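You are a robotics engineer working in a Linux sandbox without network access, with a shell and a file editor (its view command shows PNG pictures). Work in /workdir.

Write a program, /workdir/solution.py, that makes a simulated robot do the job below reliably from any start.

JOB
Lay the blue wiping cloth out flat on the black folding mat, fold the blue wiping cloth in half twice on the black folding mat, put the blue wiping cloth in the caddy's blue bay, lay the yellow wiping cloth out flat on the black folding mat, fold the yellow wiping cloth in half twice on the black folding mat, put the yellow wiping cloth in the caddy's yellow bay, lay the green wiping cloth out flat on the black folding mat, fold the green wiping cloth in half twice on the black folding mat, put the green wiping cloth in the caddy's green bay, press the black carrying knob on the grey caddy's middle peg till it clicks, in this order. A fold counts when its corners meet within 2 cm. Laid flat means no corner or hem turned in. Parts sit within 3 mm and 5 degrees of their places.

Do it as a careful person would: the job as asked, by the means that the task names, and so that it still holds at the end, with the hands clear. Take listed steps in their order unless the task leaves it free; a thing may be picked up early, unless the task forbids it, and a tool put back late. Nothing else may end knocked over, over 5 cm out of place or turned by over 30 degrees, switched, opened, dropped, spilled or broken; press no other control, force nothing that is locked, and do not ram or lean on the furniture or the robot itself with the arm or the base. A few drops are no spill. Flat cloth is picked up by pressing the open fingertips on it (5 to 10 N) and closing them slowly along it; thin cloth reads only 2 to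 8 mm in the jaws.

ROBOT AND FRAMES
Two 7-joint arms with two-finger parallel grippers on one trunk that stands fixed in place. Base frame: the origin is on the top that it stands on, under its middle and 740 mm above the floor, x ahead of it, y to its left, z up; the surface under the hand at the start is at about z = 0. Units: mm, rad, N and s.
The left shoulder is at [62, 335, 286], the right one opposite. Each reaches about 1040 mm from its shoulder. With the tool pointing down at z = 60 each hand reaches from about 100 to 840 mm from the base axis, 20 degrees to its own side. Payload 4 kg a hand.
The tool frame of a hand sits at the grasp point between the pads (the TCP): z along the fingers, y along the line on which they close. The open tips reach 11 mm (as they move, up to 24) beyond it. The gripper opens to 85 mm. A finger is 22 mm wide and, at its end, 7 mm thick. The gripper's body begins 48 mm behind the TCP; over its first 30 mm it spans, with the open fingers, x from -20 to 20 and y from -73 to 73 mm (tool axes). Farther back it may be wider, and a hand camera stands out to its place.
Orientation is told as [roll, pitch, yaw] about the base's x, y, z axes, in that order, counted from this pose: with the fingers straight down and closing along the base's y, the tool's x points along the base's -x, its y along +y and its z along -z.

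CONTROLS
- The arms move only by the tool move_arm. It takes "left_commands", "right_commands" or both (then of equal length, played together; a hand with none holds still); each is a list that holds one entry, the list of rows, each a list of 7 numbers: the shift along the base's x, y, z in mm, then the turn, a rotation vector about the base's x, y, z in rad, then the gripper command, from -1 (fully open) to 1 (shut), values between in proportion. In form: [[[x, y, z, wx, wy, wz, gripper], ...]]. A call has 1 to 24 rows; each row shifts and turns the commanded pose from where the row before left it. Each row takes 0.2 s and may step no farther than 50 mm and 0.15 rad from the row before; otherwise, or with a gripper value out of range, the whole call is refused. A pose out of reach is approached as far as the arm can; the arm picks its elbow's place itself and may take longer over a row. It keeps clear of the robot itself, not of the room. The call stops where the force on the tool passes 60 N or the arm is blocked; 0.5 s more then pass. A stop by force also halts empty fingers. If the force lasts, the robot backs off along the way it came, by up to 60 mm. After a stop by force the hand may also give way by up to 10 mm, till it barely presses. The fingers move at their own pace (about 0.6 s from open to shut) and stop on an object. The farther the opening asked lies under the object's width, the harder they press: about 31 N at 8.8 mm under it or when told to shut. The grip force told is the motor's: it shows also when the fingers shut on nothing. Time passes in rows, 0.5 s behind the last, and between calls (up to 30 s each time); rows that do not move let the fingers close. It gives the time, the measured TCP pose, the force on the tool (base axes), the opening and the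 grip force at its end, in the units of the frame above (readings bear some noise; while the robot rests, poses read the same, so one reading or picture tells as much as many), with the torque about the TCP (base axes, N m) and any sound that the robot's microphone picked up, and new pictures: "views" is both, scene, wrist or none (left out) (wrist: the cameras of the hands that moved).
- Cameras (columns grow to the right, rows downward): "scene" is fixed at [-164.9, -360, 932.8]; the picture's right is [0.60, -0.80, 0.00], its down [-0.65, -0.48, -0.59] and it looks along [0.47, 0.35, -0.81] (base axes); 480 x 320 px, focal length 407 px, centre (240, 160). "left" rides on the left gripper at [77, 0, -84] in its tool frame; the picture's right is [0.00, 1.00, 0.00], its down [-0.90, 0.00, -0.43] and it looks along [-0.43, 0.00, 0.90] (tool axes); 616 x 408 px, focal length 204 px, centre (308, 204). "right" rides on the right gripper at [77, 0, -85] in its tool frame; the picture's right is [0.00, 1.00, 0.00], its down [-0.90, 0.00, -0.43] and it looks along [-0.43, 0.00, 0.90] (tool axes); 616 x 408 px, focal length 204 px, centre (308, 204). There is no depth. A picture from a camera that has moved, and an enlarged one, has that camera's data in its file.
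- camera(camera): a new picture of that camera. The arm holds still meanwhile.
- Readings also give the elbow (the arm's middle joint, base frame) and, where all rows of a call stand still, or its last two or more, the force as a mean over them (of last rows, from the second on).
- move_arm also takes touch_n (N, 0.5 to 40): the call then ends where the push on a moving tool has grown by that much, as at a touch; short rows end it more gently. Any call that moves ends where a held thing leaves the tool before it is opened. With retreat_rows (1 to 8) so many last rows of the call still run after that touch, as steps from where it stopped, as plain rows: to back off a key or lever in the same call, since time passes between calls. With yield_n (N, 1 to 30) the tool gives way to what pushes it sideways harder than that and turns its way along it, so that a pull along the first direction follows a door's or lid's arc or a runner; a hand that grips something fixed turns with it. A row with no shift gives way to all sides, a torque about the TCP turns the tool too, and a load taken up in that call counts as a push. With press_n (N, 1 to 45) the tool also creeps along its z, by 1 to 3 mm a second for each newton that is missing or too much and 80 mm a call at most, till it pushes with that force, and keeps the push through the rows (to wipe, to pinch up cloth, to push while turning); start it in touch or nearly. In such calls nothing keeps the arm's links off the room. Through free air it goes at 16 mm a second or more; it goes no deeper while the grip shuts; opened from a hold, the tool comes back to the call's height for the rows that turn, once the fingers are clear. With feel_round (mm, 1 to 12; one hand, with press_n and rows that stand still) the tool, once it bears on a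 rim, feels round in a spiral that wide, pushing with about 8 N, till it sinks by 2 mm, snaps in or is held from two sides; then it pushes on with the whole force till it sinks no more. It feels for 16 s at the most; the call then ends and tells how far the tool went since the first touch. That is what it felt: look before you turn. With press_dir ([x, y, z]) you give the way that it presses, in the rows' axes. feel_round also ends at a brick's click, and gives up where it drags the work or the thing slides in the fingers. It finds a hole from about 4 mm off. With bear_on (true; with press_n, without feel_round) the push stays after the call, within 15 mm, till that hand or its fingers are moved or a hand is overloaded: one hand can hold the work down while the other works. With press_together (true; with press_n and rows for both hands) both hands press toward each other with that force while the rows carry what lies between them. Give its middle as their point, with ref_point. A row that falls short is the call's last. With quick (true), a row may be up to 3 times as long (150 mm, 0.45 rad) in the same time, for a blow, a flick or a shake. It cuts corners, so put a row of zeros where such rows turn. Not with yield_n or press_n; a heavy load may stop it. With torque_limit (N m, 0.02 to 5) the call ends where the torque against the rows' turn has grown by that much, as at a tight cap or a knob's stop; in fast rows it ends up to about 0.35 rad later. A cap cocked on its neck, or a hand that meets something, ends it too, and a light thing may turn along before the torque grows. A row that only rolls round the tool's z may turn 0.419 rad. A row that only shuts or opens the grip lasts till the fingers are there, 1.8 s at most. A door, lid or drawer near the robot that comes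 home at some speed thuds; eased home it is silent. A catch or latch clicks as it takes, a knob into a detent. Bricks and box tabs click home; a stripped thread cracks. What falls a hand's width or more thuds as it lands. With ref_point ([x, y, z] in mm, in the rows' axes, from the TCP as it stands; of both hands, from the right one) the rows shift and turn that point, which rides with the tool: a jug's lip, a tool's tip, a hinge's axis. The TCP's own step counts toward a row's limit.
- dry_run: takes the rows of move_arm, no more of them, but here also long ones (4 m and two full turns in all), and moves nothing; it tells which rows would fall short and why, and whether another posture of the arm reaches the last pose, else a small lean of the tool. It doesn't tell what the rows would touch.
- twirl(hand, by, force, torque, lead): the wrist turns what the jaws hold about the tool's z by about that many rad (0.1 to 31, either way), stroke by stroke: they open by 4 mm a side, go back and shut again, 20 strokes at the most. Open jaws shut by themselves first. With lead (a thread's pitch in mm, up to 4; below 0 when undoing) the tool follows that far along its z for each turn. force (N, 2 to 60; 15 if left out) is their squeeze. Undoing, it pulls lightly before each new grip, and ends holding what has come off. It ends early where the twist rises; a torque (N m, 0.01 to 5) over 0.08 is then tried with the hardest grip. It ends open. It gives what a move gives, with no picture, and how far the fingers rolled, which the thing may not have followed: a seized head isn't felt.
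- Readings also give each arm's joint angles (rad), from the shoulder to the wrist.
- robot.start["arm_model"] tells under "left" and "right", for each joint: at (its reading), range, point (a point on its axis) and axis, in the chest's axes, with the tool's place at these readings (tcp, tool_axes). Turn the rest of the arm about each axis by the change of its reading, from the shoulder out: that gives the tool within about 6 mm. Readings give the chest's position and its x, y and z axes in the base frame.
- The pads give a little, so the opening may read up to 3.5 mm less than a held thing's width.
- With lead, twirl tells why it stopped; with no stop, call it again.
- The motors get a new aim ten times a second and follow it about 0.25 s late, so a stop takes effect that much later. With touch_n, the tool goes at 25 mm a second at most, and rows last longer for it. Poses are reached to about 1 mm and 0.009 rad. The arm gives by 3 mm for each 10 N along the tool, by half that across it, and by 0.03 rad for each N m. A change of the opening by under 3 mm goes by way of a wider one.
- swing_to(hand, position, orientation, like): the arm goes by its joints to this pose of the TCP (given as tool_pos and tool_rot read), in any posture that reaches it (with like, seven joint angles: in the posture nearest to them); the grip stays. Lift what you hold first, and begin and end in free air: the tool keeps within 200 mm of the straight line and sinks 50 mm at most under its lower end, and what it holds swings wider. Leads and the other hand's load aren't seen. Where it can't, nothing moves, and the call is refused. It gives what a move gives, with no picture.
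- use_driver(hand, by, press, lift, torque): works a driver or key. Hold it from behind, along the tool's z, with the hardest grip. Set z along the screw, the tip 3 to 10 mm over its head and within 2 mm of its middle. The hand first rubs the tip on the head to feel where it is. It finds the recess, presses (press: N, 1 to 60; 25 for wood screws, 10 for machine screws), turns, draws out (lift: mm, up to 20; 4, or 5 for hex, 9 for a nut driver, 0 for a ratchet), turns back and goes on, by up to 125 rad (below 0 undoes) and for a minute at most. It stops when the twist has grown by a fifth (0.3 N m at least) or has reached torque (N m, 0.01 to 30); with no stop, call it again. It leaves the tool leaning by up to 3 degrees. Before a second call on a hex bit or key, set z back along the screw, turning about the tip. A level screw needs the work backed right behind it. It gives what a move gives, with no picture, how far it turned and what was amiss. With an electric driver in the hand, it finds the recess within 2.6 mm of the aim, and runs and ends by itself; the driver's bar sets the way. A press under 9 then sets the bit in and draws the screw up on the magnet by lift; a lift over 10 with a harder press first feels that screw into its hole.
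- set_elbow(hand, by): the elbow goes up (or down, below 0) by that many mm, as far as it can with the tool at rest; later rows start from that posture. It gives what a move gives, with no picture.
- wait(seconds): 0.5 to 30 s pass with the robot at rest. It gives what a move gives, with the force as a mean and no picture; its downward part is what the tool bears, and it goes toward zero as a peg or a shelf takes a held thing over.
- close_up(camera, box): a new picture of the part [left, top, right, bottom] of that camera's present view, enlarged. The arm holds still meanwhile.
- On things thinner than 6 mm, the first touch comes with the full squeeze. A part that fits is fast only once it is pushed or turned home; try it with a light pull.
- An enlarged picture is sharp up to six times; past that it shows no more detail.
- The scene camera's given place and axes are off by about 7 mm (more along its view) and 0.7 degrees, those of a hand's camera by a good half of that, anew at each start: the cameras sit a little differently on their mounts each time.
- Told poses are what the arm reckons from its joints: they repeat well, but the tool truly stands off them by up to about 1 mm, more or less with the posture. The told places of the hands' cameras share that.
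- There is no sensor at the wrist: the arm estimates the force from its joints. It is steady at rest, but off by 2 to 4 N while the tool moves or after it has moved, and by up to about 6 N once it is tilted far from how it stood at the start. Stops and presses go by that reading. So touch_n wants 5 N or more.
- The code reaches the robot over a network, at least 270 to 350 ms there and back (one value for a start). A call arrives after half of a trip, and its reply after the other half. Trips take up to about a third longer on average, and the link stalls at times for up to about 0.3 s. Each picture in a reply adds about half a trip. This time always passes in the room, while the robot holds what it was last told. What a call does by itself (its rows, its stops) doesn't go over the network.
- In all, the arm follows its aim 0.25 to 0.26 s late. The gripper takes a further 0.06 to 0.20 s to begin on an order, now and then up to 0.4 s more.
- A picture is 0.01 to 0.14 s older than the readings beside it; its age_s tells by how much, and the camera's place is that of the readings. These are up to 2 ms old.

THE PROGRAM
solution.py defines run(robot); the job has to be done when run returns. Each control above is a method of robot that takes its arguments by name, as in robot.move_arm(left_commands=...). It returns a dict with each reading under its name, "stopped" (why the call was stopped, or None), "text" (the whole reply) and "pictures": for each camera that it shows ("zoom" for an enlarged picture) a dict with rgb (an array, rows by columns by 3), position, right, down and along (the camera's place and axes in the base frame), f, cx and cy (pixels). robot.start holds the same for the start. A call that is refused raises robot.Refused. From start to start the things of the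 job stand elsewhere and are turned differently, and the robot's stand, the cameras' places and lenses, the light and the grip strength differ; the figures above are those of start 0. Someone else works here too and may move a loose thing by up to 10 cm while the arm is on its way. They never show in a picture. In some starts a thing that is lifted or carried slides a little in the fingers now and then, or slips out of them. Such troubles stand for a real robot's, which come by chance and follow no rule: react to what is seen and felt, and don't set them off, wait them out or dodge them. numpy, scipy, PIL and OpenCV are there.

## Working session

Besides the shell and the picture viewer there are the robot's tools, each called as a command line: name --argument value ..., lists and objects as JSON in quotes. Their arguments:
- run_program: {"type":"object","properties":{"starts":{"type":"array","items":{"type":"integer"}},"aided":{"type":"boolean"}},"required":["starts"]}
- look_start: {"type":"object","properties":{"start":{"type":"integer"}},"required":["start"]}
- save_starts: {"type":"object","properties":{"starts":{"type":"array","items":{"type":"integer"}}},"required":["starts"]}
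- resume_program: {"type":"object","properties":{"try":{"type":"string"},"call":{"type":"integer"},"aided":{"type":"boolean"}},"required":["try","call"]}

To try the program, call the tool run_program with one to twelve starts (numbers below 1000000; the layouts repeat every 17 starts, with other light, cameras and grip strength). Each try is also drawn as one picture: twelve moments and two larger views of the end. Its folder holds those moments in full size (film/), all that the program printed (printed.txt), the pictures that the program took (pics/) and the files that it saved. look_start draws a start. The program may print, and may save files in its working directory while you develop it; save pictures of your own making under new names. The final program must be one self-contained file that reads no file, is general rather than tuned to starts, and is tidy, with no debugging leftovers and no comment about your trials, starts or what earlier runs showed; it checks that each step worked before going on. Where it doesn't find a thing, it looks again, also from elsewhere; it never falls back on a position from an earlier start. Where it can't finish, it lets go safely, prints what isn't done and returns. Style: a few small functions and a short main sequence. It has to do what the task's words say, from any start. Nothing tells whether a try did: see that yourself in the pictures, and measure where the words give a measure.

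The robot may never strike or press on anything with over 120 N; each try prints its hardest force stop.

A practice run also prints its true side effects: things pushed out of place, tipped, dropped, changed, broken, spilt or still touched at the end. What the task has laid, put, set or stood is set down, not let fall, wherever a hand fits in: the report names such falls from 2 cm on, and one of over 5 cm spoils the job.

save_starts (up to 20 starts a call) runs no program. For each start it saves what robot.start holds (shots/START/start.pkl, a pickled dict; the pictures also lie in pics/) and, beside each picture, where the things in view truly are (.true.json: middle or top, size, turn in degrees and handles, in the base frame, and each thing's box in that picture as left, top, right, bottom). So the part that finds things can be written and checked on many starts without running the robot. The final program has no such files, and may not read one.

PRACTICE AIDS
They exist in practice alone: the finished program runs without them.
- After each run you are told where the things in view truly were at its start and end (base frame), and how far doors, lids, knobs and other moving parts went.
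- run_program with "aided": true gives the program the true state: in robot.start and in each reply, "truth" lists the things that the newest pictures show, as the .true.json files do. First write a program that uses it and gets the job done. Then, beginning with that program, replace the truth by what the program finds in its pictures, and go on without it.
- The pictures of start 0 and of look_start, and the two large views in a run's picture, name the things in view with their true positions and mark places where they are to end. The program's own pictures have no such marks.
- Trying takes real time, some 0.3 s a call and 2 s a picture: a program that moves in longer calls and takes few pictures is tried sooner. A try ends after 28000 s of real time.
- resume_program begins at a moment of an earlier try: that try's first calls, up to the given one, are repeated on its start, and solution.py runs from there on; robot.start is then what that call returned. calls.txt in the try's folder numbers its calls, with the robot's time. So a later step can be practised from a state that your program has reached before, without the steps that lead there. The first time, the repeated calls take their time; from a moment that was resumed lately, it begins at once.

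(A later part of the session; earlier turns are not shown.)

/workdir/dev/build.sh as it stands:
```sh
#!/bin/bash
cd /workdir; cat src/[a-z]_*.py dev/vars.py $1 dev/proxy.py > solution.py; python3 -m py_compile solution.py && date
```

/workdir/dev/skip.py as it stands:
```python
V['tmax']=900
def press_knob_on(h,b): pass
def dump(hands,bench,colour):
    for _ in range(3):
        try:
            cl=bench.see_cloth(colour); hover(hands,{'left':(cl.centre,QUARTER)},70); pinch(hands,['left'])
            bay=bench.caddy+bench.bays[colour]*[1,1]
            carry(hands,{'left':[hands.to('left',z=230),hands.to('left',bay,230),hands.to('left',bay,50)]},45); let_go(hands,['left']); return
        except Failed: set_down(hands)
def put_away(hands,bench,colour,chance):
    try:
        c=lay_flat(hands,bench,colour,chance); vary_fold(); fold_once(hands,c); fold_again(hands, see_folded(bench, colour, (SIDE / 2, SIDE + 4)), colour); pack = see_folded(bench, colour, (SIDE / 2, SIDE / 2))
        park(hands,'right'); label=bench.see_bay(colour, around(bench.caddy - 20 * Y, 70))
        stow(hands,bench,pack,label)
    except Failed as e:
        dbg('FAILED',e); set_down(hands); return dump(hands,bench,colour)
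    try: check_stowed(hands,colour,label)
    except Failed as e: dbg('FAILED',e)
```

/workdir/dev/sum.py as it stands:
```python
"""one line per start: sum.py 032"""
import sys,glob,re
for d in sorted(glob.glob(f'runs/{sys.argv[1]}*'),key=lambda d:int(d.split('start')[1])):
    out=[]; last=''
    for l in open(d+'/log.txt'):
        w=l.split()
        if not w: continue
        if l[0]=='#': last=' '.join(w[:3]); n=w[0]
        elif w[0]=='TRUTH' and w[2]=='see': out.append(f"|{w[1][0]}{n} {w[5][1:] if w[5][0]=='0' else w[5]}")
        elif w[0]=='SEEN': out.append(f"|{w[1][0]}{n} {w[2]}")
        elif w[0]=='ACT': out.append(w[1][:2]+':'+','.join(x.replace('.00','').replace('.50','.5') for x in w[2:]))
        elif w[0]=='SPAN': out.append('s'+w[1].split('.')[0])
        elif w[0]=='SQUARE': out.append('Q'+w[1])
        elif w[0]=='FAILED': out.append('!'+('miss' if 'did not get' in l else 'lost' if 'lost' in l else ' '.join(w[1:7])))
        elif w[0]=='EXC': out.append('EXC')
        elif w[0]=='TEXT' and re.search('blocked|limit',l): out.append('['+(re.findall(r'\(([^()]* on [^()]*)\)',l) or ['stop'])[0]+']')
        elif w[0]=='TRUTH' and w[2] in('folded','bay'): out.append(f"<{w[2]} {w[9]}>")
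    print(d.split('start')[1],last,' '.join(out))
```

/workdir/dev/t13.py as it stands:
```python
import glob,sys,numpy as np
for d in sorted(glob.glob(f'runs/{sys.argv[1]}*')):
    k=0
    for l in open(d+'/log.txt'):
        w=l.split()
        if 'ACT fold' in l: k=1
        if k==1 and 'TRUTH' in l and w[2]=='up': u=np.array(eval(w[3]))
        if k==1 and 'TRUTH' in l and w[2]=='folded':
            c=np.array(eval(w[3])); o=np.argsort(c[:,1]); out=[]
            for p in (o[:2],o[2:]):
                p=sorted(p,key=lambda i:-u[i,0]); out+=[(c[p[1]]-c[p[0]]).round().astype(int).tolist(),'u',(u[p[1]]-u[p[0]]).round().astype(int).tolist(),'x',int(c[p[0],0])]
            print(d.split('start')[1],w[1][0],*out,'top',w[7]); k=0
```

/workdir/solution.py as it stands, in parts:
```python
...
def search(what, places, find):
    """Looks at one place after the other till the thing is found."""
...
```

run_program --starts '[23,7,33,31,0,9,11,28,18,13,14,5]' --aided true

```text
start 23: the program ran to its end; ended at 296 s after 102 calls; force stops 0; side effects: none; picture: runs/088_start23/film.png
truly, at the start (base frame, mm): blue wiping cloth middle [374.0, -57.0, 20.0], its own corners [[415.0, 31.0, 3.0], [406.0, -72.0, 3.0], [375.0, -175.0, 3.0], [318.0, -11.0, 22.0]], 32% lying open; black folding mat top [360.0, -95.0, 2.0], turned -90.0 degrees; caddy's blue bay top [278.0, 165.0, 4.0], turned -90.0 degrees; yellow wiping cloth middle [275.0, -389.0, 15.0], its own corners [[225.0, -398.0, 25.0], [237.0, -458.0, 1.0], [407.0, -368.0, 4.0], [226.0, -275.0, 5.0]], 43% lying open; caddy's yellow bay top [278.0, 330.0, 4.0], turned -90.0 degrees; green wiping cloth middle [492.0, -421.0, 14.0], its own corners [[391.0, -338.0, 1.0], [535.0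, -395.0, 1.0], [592.0, -435.0, 1.0], [520.0, -530.0, 7.0]], 40% lying open; caddy's green bay top [443.0, 165.0, 4.0], turned -90.0 degrees; black carrying knob middle [474.0, 357.0, 29.0], turned -14.0 degrees; grey caddy middle [360.0, 248.0, 27.0], turned -90.0 degrees; glove box middle [670.0, 140.0, 30.0], turned -93.0 degrees; swab box middle [670.0, -70.0, 23.0], turned -91.0 degrees; hand paste tin middle [670.0, -260.0, 30.0], turned -90.0 degrees; hairnet box middle [670.0, -460.0, 35.0], turned -87.0 degrees
truly, at the end (base frame, mm): blue wiping cloth middle [339.0, -27.0, 5.0], its own corners [[285.0, 34.0, 4.0], [287.0, 30.0, 3.0], [278.0, 27.0, 8.0], [279.0, 30.0, 9.0]], 27% lying open; black folding mat top [360.0, -95.0, 2.0], turned -90.0 degrees; caddy's blue bay top [278.0, 165.0, 4.0], turned -90.0 degrees; yellow wiping cloth middle [275.0, -389.0, 15.0], its own corners [[225.0, -398.0, 25.0], [237.0, -458.0, 1.0], [407.0, -368.0, 4.0], [226.0, -275.0, 5.0]], 43% lying open; caddy's yellow bay top [278.0, 330.0, 4.0], turned -90.0 degrees; green wiping cloth middle [492.0, -421.0, 14.0], its own corners [[391.0, -338.0, 1.0], [535.0, -395.0, 1.0], [592.0, -435.0, 1.0], [520.0, -530.0, 7.0]], 40% lying open; caddy's green bay top [443.0, 165.0, 4.0], turned -90.0 degrees; black carrying knob middle [474.0, 357.0, 29.0], turned -14.0 degrees; hairnet box middle [670.0, -460.0, 35.0], turned -87.0 degrees; grey caddy middle [360.0, 248.0, 27.0], turned -90.0 degrees; hand paste tin middle [670.0, -260.0, 30.0], turned -90.0 degrees; glove box middle [670.0, 140.0, 30.0], turned -93.0 degrees
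", line 1115, in run
    put_away(hands, bench, colour, chance)
    ~~~~~~~~^^^^^^^^^^^^^^^^^^^^^^^^^^^^^^
  File "solution.py", line 1143, in put_away
    stow(hands,bench,pack,label)
    ~~~~^^^^^^^^^^^^^^^^^^^^^^^^
  File "solution.py", line 958, in stow
    (side, along), way = pack.box.axes, label.axes[1]
                         ^^^^^^^^
AttributeError: 'Bench' object has no attribute 'box'

start 7: the program ran to its end; ended at 409 s after 150 calls; force stops 0; side effects: none; picture: runs/088_start7/film.png
truly, at the start (base frame, mm): blue wiping cloth middle [342.0, -68.0, 16.0], its own corners [[394.0, 14.0, 3.0], [400.0, -107.0, 4.0], [337.0, -195.0, 3.0], [310.0, -10.0, 3.0]], 41% lying open; black folding mat top [360.0, -95.0, 2.0], turned -90.0 degrees; caddy's blue bay top [278.0, 166.0, 4.0], turned -90.0 degrees; yellow wiping cloth middle [242.0, -366.0, 15.0], its own corners [[189.0, -378.0, 14.0], [237.0, -451.0, 1.0], [284.0, -270.0, 1.0], [160.0, -277.0, 1.0]], 39% lying open; caddy's yellow bay top [278.0, 331.0, 4.0], turned -90.0 degrees; green wiping cloth middle [507.0, -389.0, 16.0], its own corners [[386.0, -335.0, 3.0], [544.0, -330.0, 1.0], [587.0, -367.0, 1.0], [547.0, -503.0, 7.0]], 39% lying open; caddy's green bay top [443.0, 166.0, 4.0], turned -90.0 degrees; black carrying knob middle [475.0, 313.0, 29.0], turned -21.0 degrees; glove box middle [670.0, 140.0, 30.0], turned -93.0 degrees; swab box middle [670.0, -70.0, 23.0], turned -91.0 degrees; grey caddy middle [360.0, 248.0, 27.0], turned -90.0 degrees; hand paste tin middle [670.0, -260.0, 30.0], turned -90.0 degrees
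truly, at the end (base frame, mm): blue wiping cloth middle [335.0, -27.0, 5.0], its own corners [[277.0, 28.0, 3.0], [275.0, 20.0, 7.0], [275.0, 29.0, 5.0], [275.0, 31.0, 4.0]], 27% lying open; black folding mat top [360.0, -95.0, 2.0], turned -90.0 degrees; caddy's blue bay top [278.0, 166.0, 4.0], turned -90.0 degrees; yellow wiping cloth middle [242.0, -366.0, 15.0], its own corners [[189.0, -378.0, 14.0], [237.0, -451.0, 1.0], [284.0, -270.0, 1.0], [160.0, -277.0, 1.0]], 39% lying open; caddy's yellow bay top [278.0, 331.0, 4.0], turned -90.0 degrees; green wiping cloth middle [507.0, -389.0, 16.0], its own corners [[386.0, -335.0, 3.0], [544.0, -330.0, 1.0], [587.0, -367.0, 1.0], [547.0, -503.0, 7.0]], 39% lying open; caddy's green bay top [443.0, 166.0, 4.0], turned -90.0 degrees; black carrying knob middle [475.0, 313.0, 29.0], turned -21.0 degrees; hairnet box middle [670.0, -460.0, 35.0], turned -87.0 degrees; grey caddy middle [360.0, 248.0, 27.0], turned -90.0 degrees; hand paste tin middle [670.0, -260.0, 30.0], turned -90.0 degrees; glove box middle [670.0, 140.0, 30.0], turned -93.0 degrees
", line 1115, in run
    put_away(hands, bench, colour, chance)
    ~~~~~~~~^^^^^^^^^^^^^^^^^^^^^^^^^^^^^^
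  File "solution.py", line 1143, in put_away
    stow(hands,bench,pack,label)
    ~~~~^^^^^^^^^^^^^^^^^^^^^^^^
  File "solution.py", line 958, in stow
    (side, along), way = pack.box.axes, label.axes[1]
                         ^^^^^^^^
AttributeError: 'Bench' object has no attribute 'box'

start 33: the program ran to its end; ended at 370 s after 133 calls; force stops 0; side effects: none; picture: runs/088_start33/film.png
truly, at the start (base frame, mm): blue wiping cloth middle [382.0, -69.0, 17.0], its own corners [[461.0, -6.0, 3.0], [442.0, -111.0, 3.0], [359.0, -199.0, 3.0], [341.0, -18.0, 3.0]], 43% lying open; black folding mat top [360.0, -95.0, 2.0], turned -90.0 degrees; caddy's blue bay top [278.0, 165.0, 4.0], turned -90.0 degrees; yellow wiping cloth middle [256.0, -346.0, 16.0], its own corners [[209.0, -352.0, 18.0], [220.0, -447.0, 1.0], [360.0, -290.0, 1.0], [189.0, -246.0, 3.0]], 41% lying open; caddy's yellow bay top [278.0, 330.0, 4.0], turned -90.0 degrees; green wiping cloth middle [494.0, -443.0, 16.0], its own corners [[365.0, -417.0, 2.0], [513.0, -388.0, 1.0], [582.0, -390.0, 1.0], [530.0, -519.0, 1.0]], 38% lying open; caddy's green bay top [443.0, 165.0, 4.0], turned -90.0 degrees; black carrying knob middle [377.0, 332.0, 29.0], turned 37.0 degrees; grey caddy middle [360.0, 248.0, 27.0], turned -90.0 degrees; glove box middle [670.0, 140.0, 30.0], turned -93.0 degrees; swab box middle [670.0, -70.0, 23.0], turned -91.0 degrees; hand paste tin middle [670.0, -260.0, 30.0], turned -90.0 degrees; hairnet box middle [670.0, -460.0, 35.0], turned -87.0 degrees
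truly, at the end (base frame, mm): blue wiping cloth middle [337.0, -23.0, 5.0], its own corners [[282.0, 32.0, 14.0], [285.0, 36.0, 12.0], [285.0, 37.0, 8.0], [285.0, 35.0, 3.0]], 27% lying open; black folding mat top [360.0, -95.0, 2.0], turned -90.0 degrees; caddy's blue bay top [278.0, 165.0, 4.0], turned -90.0 degrees; yellow wiping cloth middle [256.0, -346.0, 16.0], its own corners [[209.0, -352.0, 18.0], [220.0, -447.0, 1.0], [362.0, -294.0, 1.0], [189.0, -246.0, 3.0]], 41% lying open; caddy's yellow bay top [278.0, 330.0, 4.0], turned -90.0 degrees; green wiping cloth middle [494.0, -443.0, 16.0], its own corners [[365.0, -417.0, 2.0], [513.0, -388.0, 1.0], [582.0, -390.0, 1.0], [530.0, -519.0, 1.0]], 38% lying open; caddy's green bay top [443.0, 165.0, 4.0], turned -90.0 degrees; black carrying knob middle [377.0, 332.0, 29.0], turned 37.0 degrees; hairnet box middle [670.0, -460.0, 35.0], turned -87.0 degrees; grey caddy middle [360.0, 248.0, 27.0], turned -90.0 degrees; hand paste tin middle [670.0, -260.0, 30.0], turned -90.0 degrees; glove box middle [670.0, 140.0, 30.0], turned -93.0 degrees
", line 1115, in run
    put_away(hands, bench, colour, chance)
    ~~~~~~~~^^^^^^^^^^^^^^^^^^^^^^^^^^^^^^
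  File "solution.py", line 1143, in put_away
    stow(hands,bench,pack,label)
    ~~~~^^^^^^^^^^^^^^^^^^^^^^^^
  File "solution.py", line 958, in stow
    (side, along), way = pack.box.axes, label.axes[1]
                         ^^^^^^^^
AttributeError: 'Bench' object has no attribute 'box'

start 31: the program ran to its end; ended at 333 s after 113 calls; force stops 0; side effects: none; picture: runs/088_start31/film.png
truly, at the start (base frame, mm): blue wiping cloth middle [319.0, -78.0, 17.0], its own corners [[386.0, 1.0, 3.0], [354.0, -95.0, 3.0], [305.0, -214.0, 31.0], [276.0, -33.0, 3.0]], 40% lying open; black folding mat top [310.0, -95.0, 2.0], turned -90.0 degrees; caddy's blue bay top [228.0, 165.0, 4.0], turned -90.0 degrees; yellow wiping cloth middle [195.0, -398.0, 15.0], its own corners [[142.0, -400.0, 20.0], [166.0, -466.0, 1.0], [321.0, -356.0, 1.0], [161.0, -288.0, 2.0]], 39% lying open; caddy's yellow bay top [228.0, 330.0, 4.0], turned -90.0 degrees; green wiping cloth middle [449.0, -397.0, 16.0], its own corners [[330.0, -329.0, 1.0], [484.0, -328.0, 1.0], [545.0, -393.0, 1.0], [457.0, -519.0, 7.0]], 41% lying open; caddy's green bay top [393.0, 165.0, 4.0], turned -90.0 degrees; black carrying knob middle [490.0, 304.0, 26.0], turned -108.0 degrees; swab box middle [620.0, -70.0, 23.0], turned -91.0 degrees; glove box middle [620.0, 140.0, 30.0], turned -93.0 degrees; hairnet box middle [620.0, -460.0, 35.0], turned -87.0 degrees; hand paste tin middle [620.0, -260.0, 30.0], turned -90.0 degrees; grey caddy middle [310.0, 248.0, 27.0], turned -90.0 degrees
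truly, at the end (base frame, mm): blue wiping cloth middle [341.0, -26.0, 5.0], its own corners [[284.0, 26.0, 16.0], [282.0, 29.0, 8.0], [286.0, 36.0, 4.0], [288.0, 30.0, 3.0]], 27% lying open; black folding mat top [310.0, -95.0, 2.0], turned -90.0 degrees; caddy's blue bay top [228.0, 165.0, 4.0], turned -90.0 degrees; yellow wiping cloth middle [195.0, -398.0, 15.0], its own corners [[142.0, -400.0, 20.0], [166.0, -466.0, 1.0], [321.0, -356.0, 1.0], [161.0, -288.0, 2.0]], 39% lying open; caddy's yellow bay top [228.0, 330.0, 4.0], turned -90.0 degrees; green wiping cloth middle [449.0, -397.0, 16.0], its own corners [[330.0, -329.0, 1.0], [484.0, -328.0, 1.0], [545.0, -393.0, 1.0], [457.0, -519.0, 7.0]], 41% lying open; caddy's green bay top [393.0, 165.0, 4.0], turned -90.0 degrees; black carrying knob middle [490.0, 304.0, 26.0], turned -108.0 degrees; hairnet box middle [620.0, -460.0, 35.0], turned -87.0 degrees; hand paste tin middle [620.0, -260.0, 30.0], turned -90.0 degrees; grey caddy middle [310.0, 248.0, 27.0], turned -90.0 degrees; swab box middle [620.0, -70.0, 23.0], turned -91.0 degrees; glove box middle [620.0, 140.0, 30.0], turned -93.0 degrees
", line 1115, in run
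    put_away(hands, bench, colour, chance)
    ~~~~~~~~^^^^^^^^^^^^^^^^^^^^^^^^^^^^^^
  File "solution.py", line 1143, in put_away
    stow(hands,bench,pack,label)
    ~~~~^^^^^^^^^^^^^^^^^^^^^^^^
  File "solution.py", line 958, in stow
    (side, along), way = pack.box.axes, label.axes[1]
                         ^^^^^^^^
AttributeError: 'Bench' object has no attribute 'box'

start 0: the program ran to its end; ended at 582 s after 229 calls; force stops 0; side effects: none; picture: runs/088_start0/film.png
truly, at the start (base frame, mm): blue wiping cloth middle [311.0, -80.0, 17.0], its own corners [[380.0, 11.0, 3.0], [357.0, -106.0, 3.0], [292.0, -200.0, 23.0], [257.0, -50.0, 3.0]], 40% lying open; black folding mat top [360.0, -95.0, 2.0], turned -90.0 degrees; caddy's blue bay top [278.0, 166.0, 4.0], turned -90.0 degrees; yellow wiping cloth middle [267.0, -376.0, 16.0], its own corners [[228.0, -382.0, 1.0], [260.0, -469.0, 2.0], [338.0, -311.0, 1.0], [189.0, -277.0, 3.0]], 41% lying open; caddy's yellow bay top [278.0, 331.0, 4.0], turned -90.0 degrees; green wiping cloth middle [505.0, -386.0, 14.0], its own corners [[393.0, -314.0, 1.0], [535.0, -343.0, 1.0], [596.0, -387.0, 1.0], [523.0, -507.0, 7.0]], 40% lying open; caddy's green bay top [443.0, 166.0, 4.0], turned -90.0 degrees; black carrying knob middle [510.0, 359.0, 29.0], turned -4.0 degrees; hand paste tin middle [670.0, -260.0, 30.0], turned -90.0 degrees; hairnet box middle [670.0, -460.0, 35.0], turned -87.0 degrees; glove box middle [670.0, 140.0, 30.0], turned -93.0 degrees; grey caddy middle [360.0, 248.0, 27.0], turned -90.0 degrees; swab box middle [670.0, -70.0, 23.0], turned -91.0 degrees
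truly, at the end (base frame, mm): blue wiping cloth middle [341.0, -22.0, 7.0], its own corners [[287.0, 43.0, 10.0], [284.0, 30.0, 8.0], [283.0, 32.0, 4.0], [294.0, 28.0, 22.0]], 26% lying open; black folding mat top [360.0, -95.0, 2.0], turned -90.0 degrees; caddy's blue bay top [278.0, 166.0, 4.0], turned -90.0 degrees; yellow wiping cloth middle [267.0, -376.0, 16.0], its own corners [[228.0, -382.0, 1.0], [260.0, -469.0, 2.0], [338.0, -311.0, 1.0], [189.0, -277.0, 3.0]], 41% lying open; caddy's yellow bay top [278.0, 331.0, 4.0], turned -90.0 degrees; green wiping cloth middle [505.0, -386.0, 14.0], its own corners [[393.0, -314.0, 1.0], [535.0, -343.0, 1.0], [596.0, -387.0, 1.0], [523.0, -507.0, 7.0]], 40% lying open; caddy's green bay top [443.0, 166.0, 4.0], turned -90.0 degrees; black carrying knob middle [510.0, 359.0, 29.0], turned -4.0 degrees; hairnet box middle [670.0, -460.0, 35.0], turned -87.0 degrees; grey caddy middle [360.0, 248.0, 27.0], turned -90.0 degrees; hand paste tin middle [670.0, -260.0, 30.0], turned -90.0 degrees; glove box middle [670.0, 140.0, 30.0], turned -93.0 degrees
", line 1115, in run
    put_away(hands, bench, colour, chance)
    ~~~~~~~~^^^^^^^^^^^^^^^^^^^^^^^^^^^^^^
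  File "solution.py", line 1143, in put_away
    stow(hands,bench,pack,label)
    ~~~~^^^^^^^^^^^^^^^^^^^^^^^^
  File "solution.py", line 958, in stow
    (side, along), way = pack.box.axes, label.axes[1]
                         ^^^^^^^^
AttributeError: 'Bench' object has no attribute 'box'

start 9: the program ran to its end; ended at 612 s after 227 calls; force stops 0; side effects: none; picture: runs/088_start9/film.png
truly, at the start (base frame, mm): blue wiping cloth middle [348.0, -61.0, 18.0], its own corners [[416.0, 16.0, 3.0], [400.0, -90.0, 3.0], [339.0, -179.0, 9.0], [314.0, -16.0, 3.0]], 39% lying open; black folding mat top [360.0, -95.0, 2.0], turned -90.0 degrees; caddy's blue bay top [278.0, 165.0, 4.0], turned -90.0 degrees; yellow wiping cloth middle [266.0, -385.0, 14.0], its own corners [[183.0, -419.0, 16.0], [220.0, -466.0, 1.0], [388.0, -343.0, 1.0], [211.0, -273.0, 1.0]], 42% lying open; caddy's yellow bay top [278.0, 330.0, 4.0], turned -90.0 degrees; green wiping cloth middle [461.0, -359.0, 18.0], its own corners [[383.0, -287.0, 31.0], [505.0, -300.0, 1.0], [546.0, -341.0, 1.0], [501.0, -475.0, 5.0]], 34% lying open; caddy's green bay top [443.0, 165.0, 4.0], turned -90.0 degrees; black carrying knob middle [424.0, 351.0, 29.0], turned 86.0 degrees; hand paste tin middle [670.0, -260.0, 30.0], turned -90.0 degrees; grey caddy middle [360.0, 248.0, 27.0], turned -90.0 degrees; glove box middle [670.0, 140.0, 30.0], turned -93.0 degrees; hairnet box middle [670.0, -460.0, 35.0], turned -87.0 degrees; swab box middle [670.0, -70.0, 23.0], turned -91.0 degrees
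truly, at the end (base frame, mm): blue wiping cloth middle [341.0, -34.0, 6.0], its own corners [[281.0, 25.0, 8.0], [286.0, 27.0, 5.0], [288.0, 25.0, 3.0], [285.0, 16.0, 7.0]], 27% lying open; black folding mat top [360.0, -95.0, 2.0], turned -90.0 degrees; caddy's blue bay top [278.0, 165.0, 4.0], turned -90.0 degrees; yellow wiping cloth middle [266.0, -385.0, 14.0], its own corners [[183.0, -419.0, 16.0], [220.0, -466.0, 1.0], [388.0, -343.0, 1.0], [211.0, -273.0, 1.0]], 42% lying open; caddy's yellow bay top [278.0, 330.0, 4.0], turned -90.0 degrees; green wiping cloth middle [461.0, -359.0, 18.0], its own corners [[383.0, -287.0, 31.0], [505.0, -300.0, 1.0], [546.0, -341.0, 1.0], [501.0, -475.0, 5.0]], 34% lying open; caddy's green bay top [443.0, 165.0, 4.0], turned -90.0 degrees; black carrying knob middle [424.0, 351.0, 29.0], turned 86.0 degrees; hairnet box middle [670.0, -460.0, 35.0], turned -87.0 degrees; grey caddy middle [360.0, 248.0, 27.0], turned -90.0 degrees; hand paste tin middle [670.0, -260.0, 30.0], turned -90.0 degrees; glove box middle [670.0, 140.0, 30.0], turned -93.0 degrees
", line 1115, in run
    put_away(hands, bench, colour, chance)
    ~~~~~~~~^^^^^^^^^^^^^^^^^^^^^^^^^^^^^^
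  File "solution.py", line 1143, in put_away
    stow(hands,bench,pack,label)
    ~~~~^^^^^^^^^^^^^^^^^^^^^^^^
  File "solution.py", line 958, in stow
    (side, along), way = pack.box.axes, label.axes[1]
                         ^^^^^^^^
AttributeError: 'Bench' object has no attribute 'box'

start 11: the program ran to its end; ended at 434 s after 150 calls; force stops 0; side effects: none; picture: runs/088_start11/film.png
truly, at the start (base frame, mm): blue wiping cloth middle [344.0, -61.0, 17.0], its own corners [[392.0, 33.0, 3.0], [395.0, -99.0, 4.0], [367.0, -183.0, 7.0], [296.0, -14.0, 3.0]], 40% lying open; black folding mat top [360.0, -95.0, 2.0], turned -90.0 degrees; caddy's blue bay top [278.0, 165.0, 4.0], turned -90.0 degrees; yellow wiping cloth middle [272.0, -370.0, 14.0], its own corners [[187.0, -371.0, 1.0], [208.0, -444.0, 1.0], [371.0, -325.0, 1.0], [228.0, -249.0, 5.0]], 46% lying open; caddy's yellow bay top [278.0, 330.0, 4.0], turned -90.0 degrees; green wiping cloth middle [501.0, -436.0, 15.0], its own corners [[388.0, -363.0, 1.0], [531.0, -388.0, 1.0], [592.0, -434.0, 1.0], [510.0, -556.0, 7.0]], 39% lying open; caddy's green bay top [443.0, 165.0, 4.0], turned -90.0 degrees; black carrying knob middle [423.0, 280.0, 29.0], turned -14.0 degrees; grey caddy middle [360.0, 248.0, 27.0], turned -90.0 degrees; glove box middle [670.0, 140.0, 30.0], turned -93.0 degrees; hairnet box middle [670.0, -460.0, 35.0], turned -87.0 degrees; hand paste tin middle [670.0, -260.0, 30.0], turned -90.0 degrees; swab box middle [670.0, -70.0, 23.0], turned -91.0 degrees
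truly, at the end (base frame, mm): blue wiping cloth middle [338.0, -29.0, 5.0], its own corners [[277.0, 23.0, 10.0], [279.0, 27.0, 10.0], [279.0, 29.0, 5.0], [284.0, 29.0, 4.0]], 27% lying open; black folding mat top [360.0, -95.0, 2.0], turned -90.0 degrees; caddy's blue bay top [278.0, 165.0, 4.0], turned -90.0 degrees; yellow wiping cloth middle [272.0, -370.0, 14.0], its own corners [[187.0, -371.0, 1.0], [208.0, -444.0, 1.0], [371.0, -325.0, 1.0], [228.0, -249.0, 5.0]], 46% lying open; caddy's yellow bay top [278.0, 330.0, 4.0], turned -90.0 degrees; green wiping cloth middle [501.0, -436.0, 15.0], its own corners [[388.0, -363.0, 1.0], [531.0, -388.0, 1.0], [592.0, -434.0, 1.0], [510.0, -556.0, 7.0]], 39% lying open; caddy's green bay top [443.0, 165.0, 4.0], turned -90.0 degrees; black carrying knob middle [423.0, 280.0, 29.0], turned -14.0 degrees; hairnet box middle [670.0, -460.0, 35.0], turned -87.0 degrees; grey caddy middle [360.0, 248.0, 27.0], turned -90.0 degrees; hand paste tin middle [670.0, -260.0, 30.0], turned -90.0 degrees; glove box middle [670.0, 140.0, 30.0], turned -93.0 degrees
", line 1115, in run
    put_away(hands, bench, colour, chance)
    ~~~~~~~~^^^^^^^^^^^^^^^^^^^^^^^^^^^^^^
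  File "solution.py", line 1143, in put_away
    stow(hands,bench,pack,label)
    ~~~~^^^^^^^^^^^^^^^^^^^^^^^^
  File "solution.py", line 958, in stow
    (side, along), way = pack.box.axes, label.axes[1]
                         ^^^^^^^^
AttributeError: 'Bench' object has no attribute 'box'

start 28: the program ran to its end; ended at 286 s after 101 calls; force stops 0; side effects: none; picture: runs/088_start28/film.png
truly, at the start (base frame, mm): blue wiping cloth middle [344.0, -61.0, 17.0], its own corners [[392.0, 33.0, 3.0], [395.0, -99.0, 4.0], [367.0, -183.0, 7.0], [296.0, -14.0, 3.0]], 40% lying open; black folding mat top [360.0, -95.0, 2.0], turned -90.0 degrees; caddy's blue bay top [278.0, 165.0, 4.0], turned -90.0 degrees; yellow wiping cloth middle [272.0, -370.0, 14.0], its own corners [[187.0, -371.0, 1.0], [208.0, -444.0, 1.0], [371.0, -325.0, 1.0], [228.0, -249.0, 5.0]], 46% lying open; caddy's yellow bay top [278.0, 330.0, 4.0], turned -90.0 degrees; green wiping cloth middle [501.0, -436.0, 15.0], its own corners [[388.0, -363.0, 1.0], [531.0, -388.0, 1.0], [592.0, -434.0, 1.0], [510.0, -556.0, 7.0]], 39% lying open; caddy's green bay top [443.0, 165.0, 4.0], turned -90.0 degrees; black carrying knob middle [423.0, 280.0, 29.0], turned -14.0 degrees; glove box middle [670.0, 140.0, 30.0], turned -93.0 degrees; grey caddy middle [360.0, 248.0, 27.0], turned -90.0 degrees; swab box middle [670.0, -70.0, 23.0], turned -91.0 degrees; hand paste tin middle [670.0, -260.0, 30.0], turned -90.0 degrees; hairnet box middle [670.0, -460.0, 35.0], turned -87.0 degrees
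truly, at the end (base frame, mm): blue wiping cloth middle [342.0, -16.0, 6.0], its own corners [[287.0, 38.0, 4.0], [288.0, 34.0, 3.0], [285.0, 45.0, 7.0], [285.0, 51.0, 6.0]], 27% lying open; black folding mat top [360.0, -95.0, 2.0], turned -90.0 degrees; caddy's blue bay top [278.0, 165.0, 4.0], turned -90.0 degrees; yellow wiping cloth middle [272.0, -370.0, 14.0], its own corners [[187.0, -371.0, 1.0], [208.0, -444.0, 1.0], [371.0, -325.0, 1.0], [228.0, -249.0, 5.0]], 46% lying open; caddy's yellow bay top [278.0, 330.0, 4.0], turned -90.0 degrees; green wiping cloth middle [501.0, -436.0, 15.0], its own corners [[388.0, -363.0, 1.0], [531.0, -388.0, 1.0], [592.0, -434.0, 1.0], [510.0, -556.0, 7.0]], 39% lying open; caddy's green bay top [443.0, 165.0, 4.0], turned -90.0 degrees; black carrying knob middle [423.0, 280.0, 29.0], turned -14.0 degrees; hairnet box middle [670.0, -460.0, 35.0], turned -87.0 degrees; grey caddy middle [360.0, 248.0, 27.0], turned -90.0 degrees; hand paste tin middle [670.0, -260.0, 30.0], turned -90.0 degrees; glove box middle [670.0, 140.0, 30.0], turned -93.0 degrees
", line 1115, in run
    put_away(hands, bench, colour, chance)
    ~~~~~~~~^^^^^^^^^^^^^^^^^^^^^^^^^^^^^^
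  File "solution.py", line 1143, in put_away
    stow(hands,bench,pack,label)
    ~~~~^^^^^^^^^^^^^^^^^^^^^^^^
  File "solution.py", line 958, in stow
    (side, along), way = pack.box.axes, label.axes[1]
                         ^^^^^^^^
AttributeError: 'Bench' object has no attribute 'box'

start 18: the program ran to its end; ended at 658 s after 239 calls; force stops 0; side effects: none; picture: runs/088_start18/film.png
truly, at the start (base frame, mm): blue wiping cloth middle [320.0, -89.0, 16.0], its own corners [[371.0, 7.0, 3.0], [373.0, -112.0, 3.0], [341.0, -197.0, 3.0], [272.0, -44.0, 3.0]], 39% lying open; black folding mat top [360.0, -95.0, 2.0], turned -90.0 degrees; caddy's blue bay top [278.0, 166.0, 4.0], turned -90.0 degrees; yellow wiping cloth middle [267.0, -334.0, 15.0], its own corners [[207.0, -348.0, 19.0], [225.0, -423.0, 1.0], [404.0, -294.0, 3.0], [228.0, -214.0, 5.0]], 47% lying open; caddy's yellow bay top [278.0, 331.0, 4.0], turned -90.0 degrees; green wiping cloth middle [525.0, -372.0, 15.0], its own corners [[413.0, -299.0, 1.0], [555.0, -318.0, 1.0], [620.0, -348.0, 1.0], [540.0, -496.0, 4.0]], 41% lying open; caddy's green bay top [443.0, 166.0, 4.0], turned -90.0 degrees; black carrying knob middle [480.0, 316.0, 29.0], turned -41.0 degrees; glove box middle [670.0, 140.0, 30.0], turned -93.0 degrees; swab box middle [670.0, -70.0, 23.0], turned -91.0 degrees; grey caddy middle [360.0, 248.0, 27.0], turned -90.0 degrees; hand paste tin middle [670.0, -260.0, 30.0], turned -90.0 degrees
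truly, at the end (base frame, mm): blue wiping cloth middle [338.0, -28.0, 5.0], its own corners [[281.0, 34.0, 6.0], [286.0, 29.0, 7.0], [285.0, 34.0, 3.0], [282.0, 33.0, 3.0]], 27% lying open; black folding mat top [360.0, -95.0, 2.0], turned -90.0 degrees; caddy's blue bay top [278.0, 166.0, 4.0], turned -90.0 degrees; yellow wiping cloth middle [266.0, -334.0, 14.0], its own corners [[207.0, -348.0, 18.0], [224.0, -423.0, 1.0], [403.0, -293.0, 3.0], [228.0, -214.0, 5.0]], 47% lying open; caddy's yellow bay top [278.0, 331.0, 4.0], turned -90.0 degrees; green wiping cloth middle [525.0, -372.0, 15.0], its own corners [[413.0, -299.0, 1.0], [555.0, -318.0, 1.0], [620.0, -348.0, 1.0], [540.0, -496.0, 4.0]], 41% lying open; caddy's green bay top [443.0, 166.0, 4.0], turned -90.0 degrees; black carrying knob middle [480.0, 316.0, 29.0], turned -41.0 degrees; hairnet box middle [670.0, -460.0, 35.0], turned -87.0 degrees; grey caddy middle [360.0, 248.0, 27.0], turned -90.0 degrees; hand paste tin middle [670.0, -260.0, 30.0], turned -90.0 degrees; glove box middle [670.0, 140.0, 30.0], turned -93.0 degrees
", line 1115, in run
    put_away(hands, bench, colour, chance)
    ~~~~~~~~^^^^^^^^^^^^^^^^^^^^^^^^^^^^^^
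  File "solution.py", line 1143, in put_away
    stow(hands,bench,pack,label)
    ~~~~^^^^^^^^^^^^^^^^^^^^^^^^
  File "solution.py", line 958, in stow
    (side, along), way = pack.box.axes, label.axes[1]
                         ^^^^^^^^
AttributeError: 'Bench' object has no attribute 'box'

start 13: the program ran to its end; ended at 666 s after 238 calls; force stops 0; side effects: none; picture: runs/088_start13/film.png
truly, at the start (base frame, mm): blue wiping cloth middle [366.0, -52.0, 18.0], its own corners [[398.0, 32.0, 3.0], [431.0, -91.0, 3.0], [403.0, -107.0, 13.0], [326.0, -14.0, 3.0]], 33% lying open; black folding mat top [360.0, -95.0, 2.0], turned -90.0 degrees; caddy's blue bay top [278.0, 165.0, 4.0], turned -90.0 degrees; yellow wiping cloth middle [261.0, -361.0, 15.0], its own corners [[202.0, -364.0, 15.0], [218.0, -454.0, 1.0], [342.0, -287.0, 1.0], [216.0, -246.0, 4.0]], 41% lying open; caddy's yellow bay top [278.0, 330.0, 4.0], turned -90.0 degrees; green wiping cloth middle [476.0, -349.0, 14.0], its own corners [[403.0, -265.0, 5.0], [513.0, -309.0, 1.0], [572.0, -333.0, 1.0], [498.0, -465.0, 6.0]], 37% lying open; caddy's green bay top [443.0, 165.0, 4.0], turned -90.0 degrees; black carrying knob middle [493.0, 373.0, 29.0], turned -53.0 degrees; hairnet box middle [670.0, -460.0, 35.0], turned -87.0 degrees; hand paste tin middle [670.0, -260.0, 30.0], turned -90.0 degrees; grey caddy middle [360.0, 248.0, 27.0], turned -90.0 degrees; swab box middle [670.0, -70.0, 23.0], turned -91.0 degrees; glove box middle [670.0, 140.0, 30.0], turned -93.0 degrees
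truly, at the end (base frame, mm): blue wiping cloth middle [339.0, -27.0, 6.0], its own corners [[280.0, 29.0, 3.0], [286.0, 25.0, 9.0], [283.0, 38.0, 6.0], [281.0, 28.0, 8.0]], 27% lying open; black folding mat top [360.0, -95.0, 2.0], turned -90.0 degrees; caddy's blue bay top [278.0, 165.0, 4.0], turned -90.0 degrees; yellow wiping cloth middle [261.0, -361.0, 15.0], its own corners [[201.0, -364.0, 15.0], [218.0, -454.0, 1.0], [342.0, -287.0, 1.0], [216.0, -246.0, 4.0]], 41% lying open; caddy's yellow bay top [278.0, 330.0, 4.0], turned -90.0 degrees; green wiping cloth middle [476.0, -349.0, 14.0], its own corners [[403.0, -265.0, 5.0], [513.0, -309.0, 1.0], [572.0, -333.0, 1.0], [498.0, -465.0, 6.0]], 37% lying open; caddy's green bay top [443.0, 165.0, 4.0], turned -90.0 degrees; black carrying knob middle [493.0, 373.0, 29.0], turned -53.0 degrees; hairnet box middle [670.0, -460.0, 35.0], turned -87.0 degrees; grey caddy middle [360.0, 248.0, 27.0], turned -90.0 degrees; hand paste tin middle [670.0, -260.0, 30.0], turned -90.0 degrees; glove box middle [670.0, 140.0, 30.0], turned -93.0 degrees
", line 1115, in run
    put_away(hands, bench, colour, chance)
    ~~~~~~~~^^^^^^^^^^^^^^^^^^^^^^^^^^^^^^
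  File "solution.py", line 1143, in put_away
    stow(hands,bench,pack,label)
    ~~~~^^^^^^^^^^^^^^^^^^^^^^^^
  File "solution.py", line 958, in stow
    (side, along), way = pack.box.axes, label.axes[1]
                         ^^^^^^^^
AttributeError: 'Bench' object has no attribute 'box'

start 14: the program ran to its end; ended at 299 s after 103 calls; force stops 0; side effects: none; picture: runs/088_start14/film.png
truly, at the start (base frame, mm): blue wiping cloth middle [319.0, -78.0, 17.0], its own corners [[386.0, 1.0, 3.0], [354.0, -95.0, 3.0], [305.0, -214.0, 31.0], [276.0, -33.0, 3.0]], 40% lying open; black folding mat top [310.0, -95.0, 2.0], turned -90.0 degrees; yellow wiping cloth middle [195.0, -398.0, 15.0], its own corners [[142.0, -400.0, 20.0], [166.0, -466.0, 1.0], [321.0, -356.0, 1.0], [161.0, -288.0, 2.0]], 39% lying open; green wiping cloth middle [449.0, -397.0, 16.0], its own corners [[330.0, -329.0, 1.0], [484.0, -328.0, 1.0], [545.0, -393.0, 1.0], [457.0, -519.0, 7.0]], 41% lying open; caddy's green bay top [393.0, 165.0, 4.0], turned -90.0 degrees; black carrying knob middle [490.0, 304.0, 26.0], turned -108.0 degrees; hairnet box middle [620.0, -460.0, 35.0], turned -87.0 degrees; glove box middle [620.0, 140.0, 30.0], turned -93.0 degrees; hand paste tin middle [620.0, -260.0, 30.0], turned -90.0 degrees; grey caddy middle [310.0, 248.0, 27.0], turned -90.0 degrees; swab box middle [620.0, -70.0, 23.0], turned -91.0 degrees
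truly, at the end (base frame, mm): blue wiping cloth middle [342.0, -28.0, 5.0], its own corners [[289.0, 31.0, 11.0], [289.0, 30.0, 10.0], [282.0, 32.0, 8.0], [287.0, 28.0, 6.0]], 27% lying open; black folding mat top [310.0, -95.0, 2.0], turned -90.0 degrees; caddy's blue bay top [228.0, 165.0, 4.0], turned -90.0 degrees; yellow wiping cloth middle [195.0, -398.0, 15.0], its own corners [[142.0, -400.0, 20.0], [166.0, -466.0, 1.0], [321.0, -356.0, 1.0], [161.0, -288.0, 2.0]], 39% lying open; caddy's yellow bay top [228.0, 330.0, 4.0], turned -90.0 degrees; green wiping cloth middle [449.0, -397.0, 16.0], its own corners [[330.0, -329.0, 1.0], [484.0, -328.0, 1.0], [545.0, -393.0, 1.0], [457.0, -519.0, 7.0]], 41% lying open; caddy's green bay top [393.0, 165.0, 4.0], turned -90.0 degrees; black carrying knob middle [490.0, 304.0, 26.0], turned -108.0 degrees; hairnet box middle [620.0, -460.0, 35.0], turned -87.0 degrees; hand paste tin middle [620.0, -260.0, 30.0], turned -90.0 degrees; grey caddy middle [310.0, 248.0, 27.0], turned -90.0 degrees; swab box middle [620.0, -70.0, 23.0], turned -91.0 degrees; glove box middle [620.0, 140.0, 30.0], turned -93.0 degrees
", line 1115, in run
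    put_away(hands, bench, colour, chance)
    ~~~~~~~~^^^^^^^^^^^^^^^^^^^^^^^^^^^^^^
  File "solution.py", line 1143, in put_away
    stow(hands,bench,pack,label)
    ~~~~^^^^^^^^^^^^^^^^^^^^^^^^
  File "solution.py", line 958, in stow
    (side, along), way = pack.box.axes, label.axes[1]
                         ^^^^^^^^
AttributeError: 'Bench' object has no attribute 'box'

start 5: the program ran to its end; ended at 370 s after 131 calls; force stops 0; side effects: none; picture: runs/088_start5/film.png
truly, at the start (base frame, mm): blue wiping cloth middle [339.0, -49.0, 17.0], its own corners [[345.0, 41.0, 3.0], [382.0, -77.0, 3.0], [373.0, -162.0, 11.0], [297.0, -19.0, 4.0]], 42% lying open; black folding mat top [360.0, -95.0, 2.0], turned -90.0 degrees; caddy's blue bay top [278.0, 166.0, 4.0], turned -90.0 degrees; yellow wiping cloth middle [246.0, -372.0, 23.0], its own corners [[181.0, -368.0, 5.0], [192.0, -438.0, 6.0], [364.0, -379.0, 1.0], [238.0, -269.0, 1.0]], 33% lying open; caddy's yellow bay top [278.0, 331.0, 4.0], turned -90.0 degrees; green wiping cloth middle [506.0, -396.0, 17.0], its own corners [[432.0, -331.0, 23.0], [527.0, -343.0, 1.0], [599.0, -369.0, 1.0], [562.0, -504.0, 7.0]], 36% lying open; caddy's green bay top [443.0, 166.0, 4.0], turned -90.0 degrees; black carrying knob middle [405.0, 313.0, 29.0], turned -152.0 degrees; grey caddy middle [360.0, 248.0, 27.0], turned -90.0 degrees; glove box middle [670.0, 140.0, 30.0], turned -93.0 degrees; swab box middle [670.0, -70.0, 23.0], turned -91.0 degrees; hand paste tin middle [670.0, -260.0, 30.0], turned -90.0 degrees
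truly, at the end (base frame, mm): blue wiping cloth middle [340.0, -37.0, 6.0], its own corners [[282.0, 17.0, 10.0], [282.0, 21.0, 3.0], [282.0, 21.0, 6.0], [285.0, 18.0, 11.0]], 27% lying open; black folding mat top [360.0, -95.0, 2.0], turned -90.0 degrees; caddy's blue bay top [278.0, 166.0, 4.0], turned -90.0 degrees; yellow wiping cloth middle [246.0, -372.0, 22.0], its own corners [[181.0, -368.0, 5.0], [192.0, -438.0, 6.0], [364.0, -380.0, 1.0], [238.0, -269.0, 2.0]], 33% lying open; caddy's yellow bay top [278.0, 331.0, 4.0], turned -90.0 degrees; green wiping cloth middle [506.0, -396.0, 17.0], its own corners [[432.0, -331.0, 23.0], [527.0, -343.0, 1.0], [599.0, -369.0, 1.0], [562.0, -504.0, 7.0]], 36% lying open; caddy's green bay top [443.0, 166.0, 4.0], turned -90.0 degrees; black carrying knob middle [405.0, 313.0, 29.0], turned -152.0 degrees; hairnet box middle [670.0, -460.0, 35.0], turned -87.0 degrees; grey caddy middle [360.0, 248.0, 27.0], turned -90.0 degrees; hand paste tin middle [670.0, -260.0, 30.0], turned -90.0 degrees; glove box middle [670.0, 140.0, 30.0], turned -93.0 degrees
", line 1115, in run
    put_away(hands, bench, colour, chance)
    ~~~~~~~~^^^^^^^^^^^^^^^^^^^^^^^^^^^^^^
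  File "solution.py", line 1143, in put_away
    stow(hands,bench,pack,label)
    ~~~~^^^^^^^^^^^^^^^^^^^^^^^^
  File "solution.py", line 958, in stow
    (side, along), way = pack.box.axes, label.axes[1]
                         ^^^^^^^^
AttributeError: 'Bench' object has no attribute 'box'
```

```bash
cd /workdir && python3 dev/t10.py 088
```

```text
(no output)
```

```bash
cd /workdir; cat > dev/lint.py <<'E'
import ast,builtins,symtable,re
s=open('/workdir/solution.py').read(); T=ast.parse(s)
F={n.name:n for n in T.body if isinstance(n,ast.FunctionDef)}; M={}
for c in T.body:
    if isinstance(c,ast.ClassDef):
        for n in c.body:
            if isinstance(n,ast.FunctionDef): M[c.name if n.name=='__init__' else n.name]=n
for c in ast.walk(T):
    if not isinstance(c,ast.Call) or any(isinstance(a,ast.Starred) for a in c.args): continue
    nm=getattr(c.func,'id',None); f,k=F.get(nm),0
    if not f: f,k=M.get(nm or (getattr(c.func,'attr',None) if getattr(getattr(c.func,'value',0),'id','') not in('np','cv2') else 0)),1
    if f and not f.args.vararg:
        n=len(c.args)+k; names=[a.arg for a in f.args.args]; kw=[x.arg for x in c.keywords]
        need=names[n:len(names)-len(f.args.defaults)]
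        if n>len(names) or set(need)-set(kw) or (not f.args.kwarg and set(kw)-set(names[n:])): print('LINT args',f.name,c.lineno)
top=symtable.symtable(s,'s','exec'); G={x.get_name() for x in top.get_symbols() if x.is_assigned() or x.is_imported()}|set(dir(builtins))|{'_RNG'}
def walk(t):
    for x in t.get_symbols():
        if x.is_global() and x.is_referenced() and x.get_name() not in G: print('LINT name',x.get_name(),t.get_name())
    for c in t.get_children(): walk(c)
walk(top)
for k in set(re.findall(r"V\['(\w+)'\]",s)):
    if not re.search(rf"V\['{k}'\](, V\['\w+'\])* ?=[^=]|[( ]{k}=",s): print('LINT V',k)
E
echo 'python3 /workdir/dev/lint.py' >> dev/build.sh; dev/build.sh dev/skip.py; sed -i 's/stow(hands,bench,pack,label)/stow(hands,pack,colour,label)/' dev/skip.py; dev/build.sh dev/skip.py; cat dev/s.sh; dev/s.sh 088; python3 dev/t13.py 088 | tr -d ','
```

```text
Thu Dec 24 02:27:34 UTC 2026
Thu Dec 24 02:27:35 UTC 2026
#!/bin/bash
cd /workdir; python3 dev/sum.py $1 | sed -E 's/\|([byg])#([0-9]+) /|/g; s/sm:([01])/s\1/g; s/<folded 2[0-9][0-9]> //g; s/a fold of the [a-z]+ cloth/uneven/g'
0 #229 [1185] t=581.8 |.40 li:10,1 !lost |.46 li:10,1 !lost |.56 li:10,1 !lost |.62 li:10,1 s184 |.81 Q3 li:10,1 s127 |.73 Q3 li:10,1 s172 |.90 li:10,1 s178 |.92 Q1 li:10,1 s186 |.93 li:10,1 s170 |.94 Q2 to:3,12,1 |.96 Q3 s1 |.97 Q4 s0 |.99 Q4 s1 |1.00 Q4 fo:1.5 <folded 16> EXC
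5 #131 [736] t=369.4 |.42 li:10,1 s264 |.34 li:10,1 s206 |.49 li:10,1 s125 |.93 Q3 li:10,1 s198 |.98 Q4 s0 |1.00 Q4 fo:1.5 <folded 4> EXC
7 #150 [680] t=408.4 |.41 li:10,1 s211 |.87 Q4 s0 |.93 Q4 s1 |.97 Q3 to:1,19,0 |.98 Q3 s1 |.96 Q3 li:10,1 s208 |.98 Q4 s0 |1.00 Q4 s1 |1.00 Q4 fo:1.5 <folded 11> EXC
9 #227 [1105] t=611.4 |.39 li:10,1 s184 |.72 li:10,1 s193 |.95 Q2 li:10,1 s192 |.94 Q4 s0 |.99 Q3 un:0,11,0 |.99 Q3 s0 |.98 Q3 to:0,14,0 |.98 Q3 s0 |.99 Q3 li:10,1 s203 |.92 Q3 li:10,1 !lost |.95 Q2 li:10,1 s183 |.96 Q2 to:1,13,1 |.99 Q4 s0 |.95 Q3 s1 |.97 Q3 un:3,10,0 |.98 Q4 fo:3 <folded 11> EXC
11 #150 [764] t=433.7 |.40 li:10,1 s178 |.81 li:10,1 s184 |.93 Q3 li:10,1 s195 |.94 Q4 s1 |.97 Q3 li:10,1 s201 |.96 Q3 s1 |.99 Q3 s0 |1.00 Q4 fo:3 <folded 9> EXC
13 #238 [1296] t=664.9 |.33 li:10,1 s187 |.71 li:10,1 !lost |.80 Q3 li:10,1 s122 |.82 li:10,1 s182 |.92 Q4 s1 |.93 Q3 li:10,1 s200 |.99 Q3 s1 |1.00 Q3 li:10,1 s205 |.94 Q3 li:10,1 s192 |.98 Q3 li:10,1 s195 |.97 Q2 s0 |.97 Q3 s1 |.99 Q3 un:3,10,0 |1.00 Q3 s1 |1.00 Q3 to:3,12,0 |1.00 Q4 fo:1.5 <folded 13> EXC
14 #103 [535] t=298.5 |.40 li:10,1 s134 |.84 Q4 li:10,1 s200 |.97 Q4 s0 |.99 Q4 fo:3 <folded 7> EXC
18 #239 [1403] t=657.6 |.39 li:10,1 s264 |.38 li:10,1 s166 |.65 li:10,1 s182 |.83 Q3 li:10,1 s193 |.94 Q3 s0 |.98 Q3 to:0,12,0 |.97 Q3 s0 |.97 Q3 li:10,1 s205 |.90 Q1 li:10,1 s152 |.88 Q3 li:10,1 s193 |.91 Q3 s1 |.98 Q3 li:10,1 s199 |.96 Q4 s0 |.99 Q4 s1 |1.00 Q4 fo:1.5 <folded 7> EXC
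23 #102 [586] t=295.3 |.32 li:10,1 s175 |.54 li:10,1 s194 |.93 Q3 s0 |.99 Q4 fo:1.5 <folded 9> EXC
28 #101 [528] t=285.3 |.40 li:10,1 s202 |.84 li:10,1 s203 |.94 Q4 s0 |.99 Q4 fo:3 <folded 17> EXC
31 #113 [560] t=332.5 |.40 li:10,1 s125 |.84 Q3 li:10,1 s207 |.95 Q3 s1 |.98 Q4 s0 |1.00 Q4 fo:1.5 <folded 10> EXC
33 #133 [646] t=369.5 |.43 li:10,1 !lost |.42 li:10,1 s197 |.90 Q2 li:10,1 s175 |.94 Q3 s0 |.95 Q3 to:2,14,1 |.95 Q4 s1 |.97 Q4 fo:1.5 <folded 5> EXC
0 b [-3 -7 0] u [-15 -13 -2] x 285 [-4 6 -6] u [0 7 0] x 287 top 16
11 b [3 -5 0] u [-1 -4 -2] x 283 [-7 -1 -1] u [-1 8 -4] x 284 top 15
13 b [-7 -6 0] u [-4 -8 -3] x 283 [-3 -4 3] u [-1 -3 -1] x 282 top 14
14 b [-4 6 0] u [-15 5 1] x 283 [-13 8 -3] u [-3 13 -2] x 294 top 17
18 b [-4 -3 0] u [-2 -10 -2] x 282 [-5 -2 -1] u [-1 -4 1] x 285 top 16
23 b [-6 1 0] u [-2 8 -3] x 287 [-5 1 0] u [-36 5 3] x 284 top 16
28 b [7 3 0] u [0 -3 4] x 275 [-4 3 2] u [-13 2 1] x 287 top 15
31 b [-7 8 0] u [-9 4 -2] x 284 [-4 5 0] u [-2 10 1] x 287 top 17
33 b [0 3 9] u [-11 4 4] x 282 [-6 -1 7] u [-7 5 -1] x 286 top 17
5 b [-1 5 2] u [-4 4 2] x 284 [-1 -2 7] u [-10 -3 0] x 282 top 15
7 b [-8 -3 1] u [-1 -6 -2] x 292 [-3 2 0] u [0 -3 4] x 276 top 15
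9 b [-13 -7 -5] u [-8 -8 -1] x 291 [-8 -2 1] u [-16 -4 1] x 289 top 16
```

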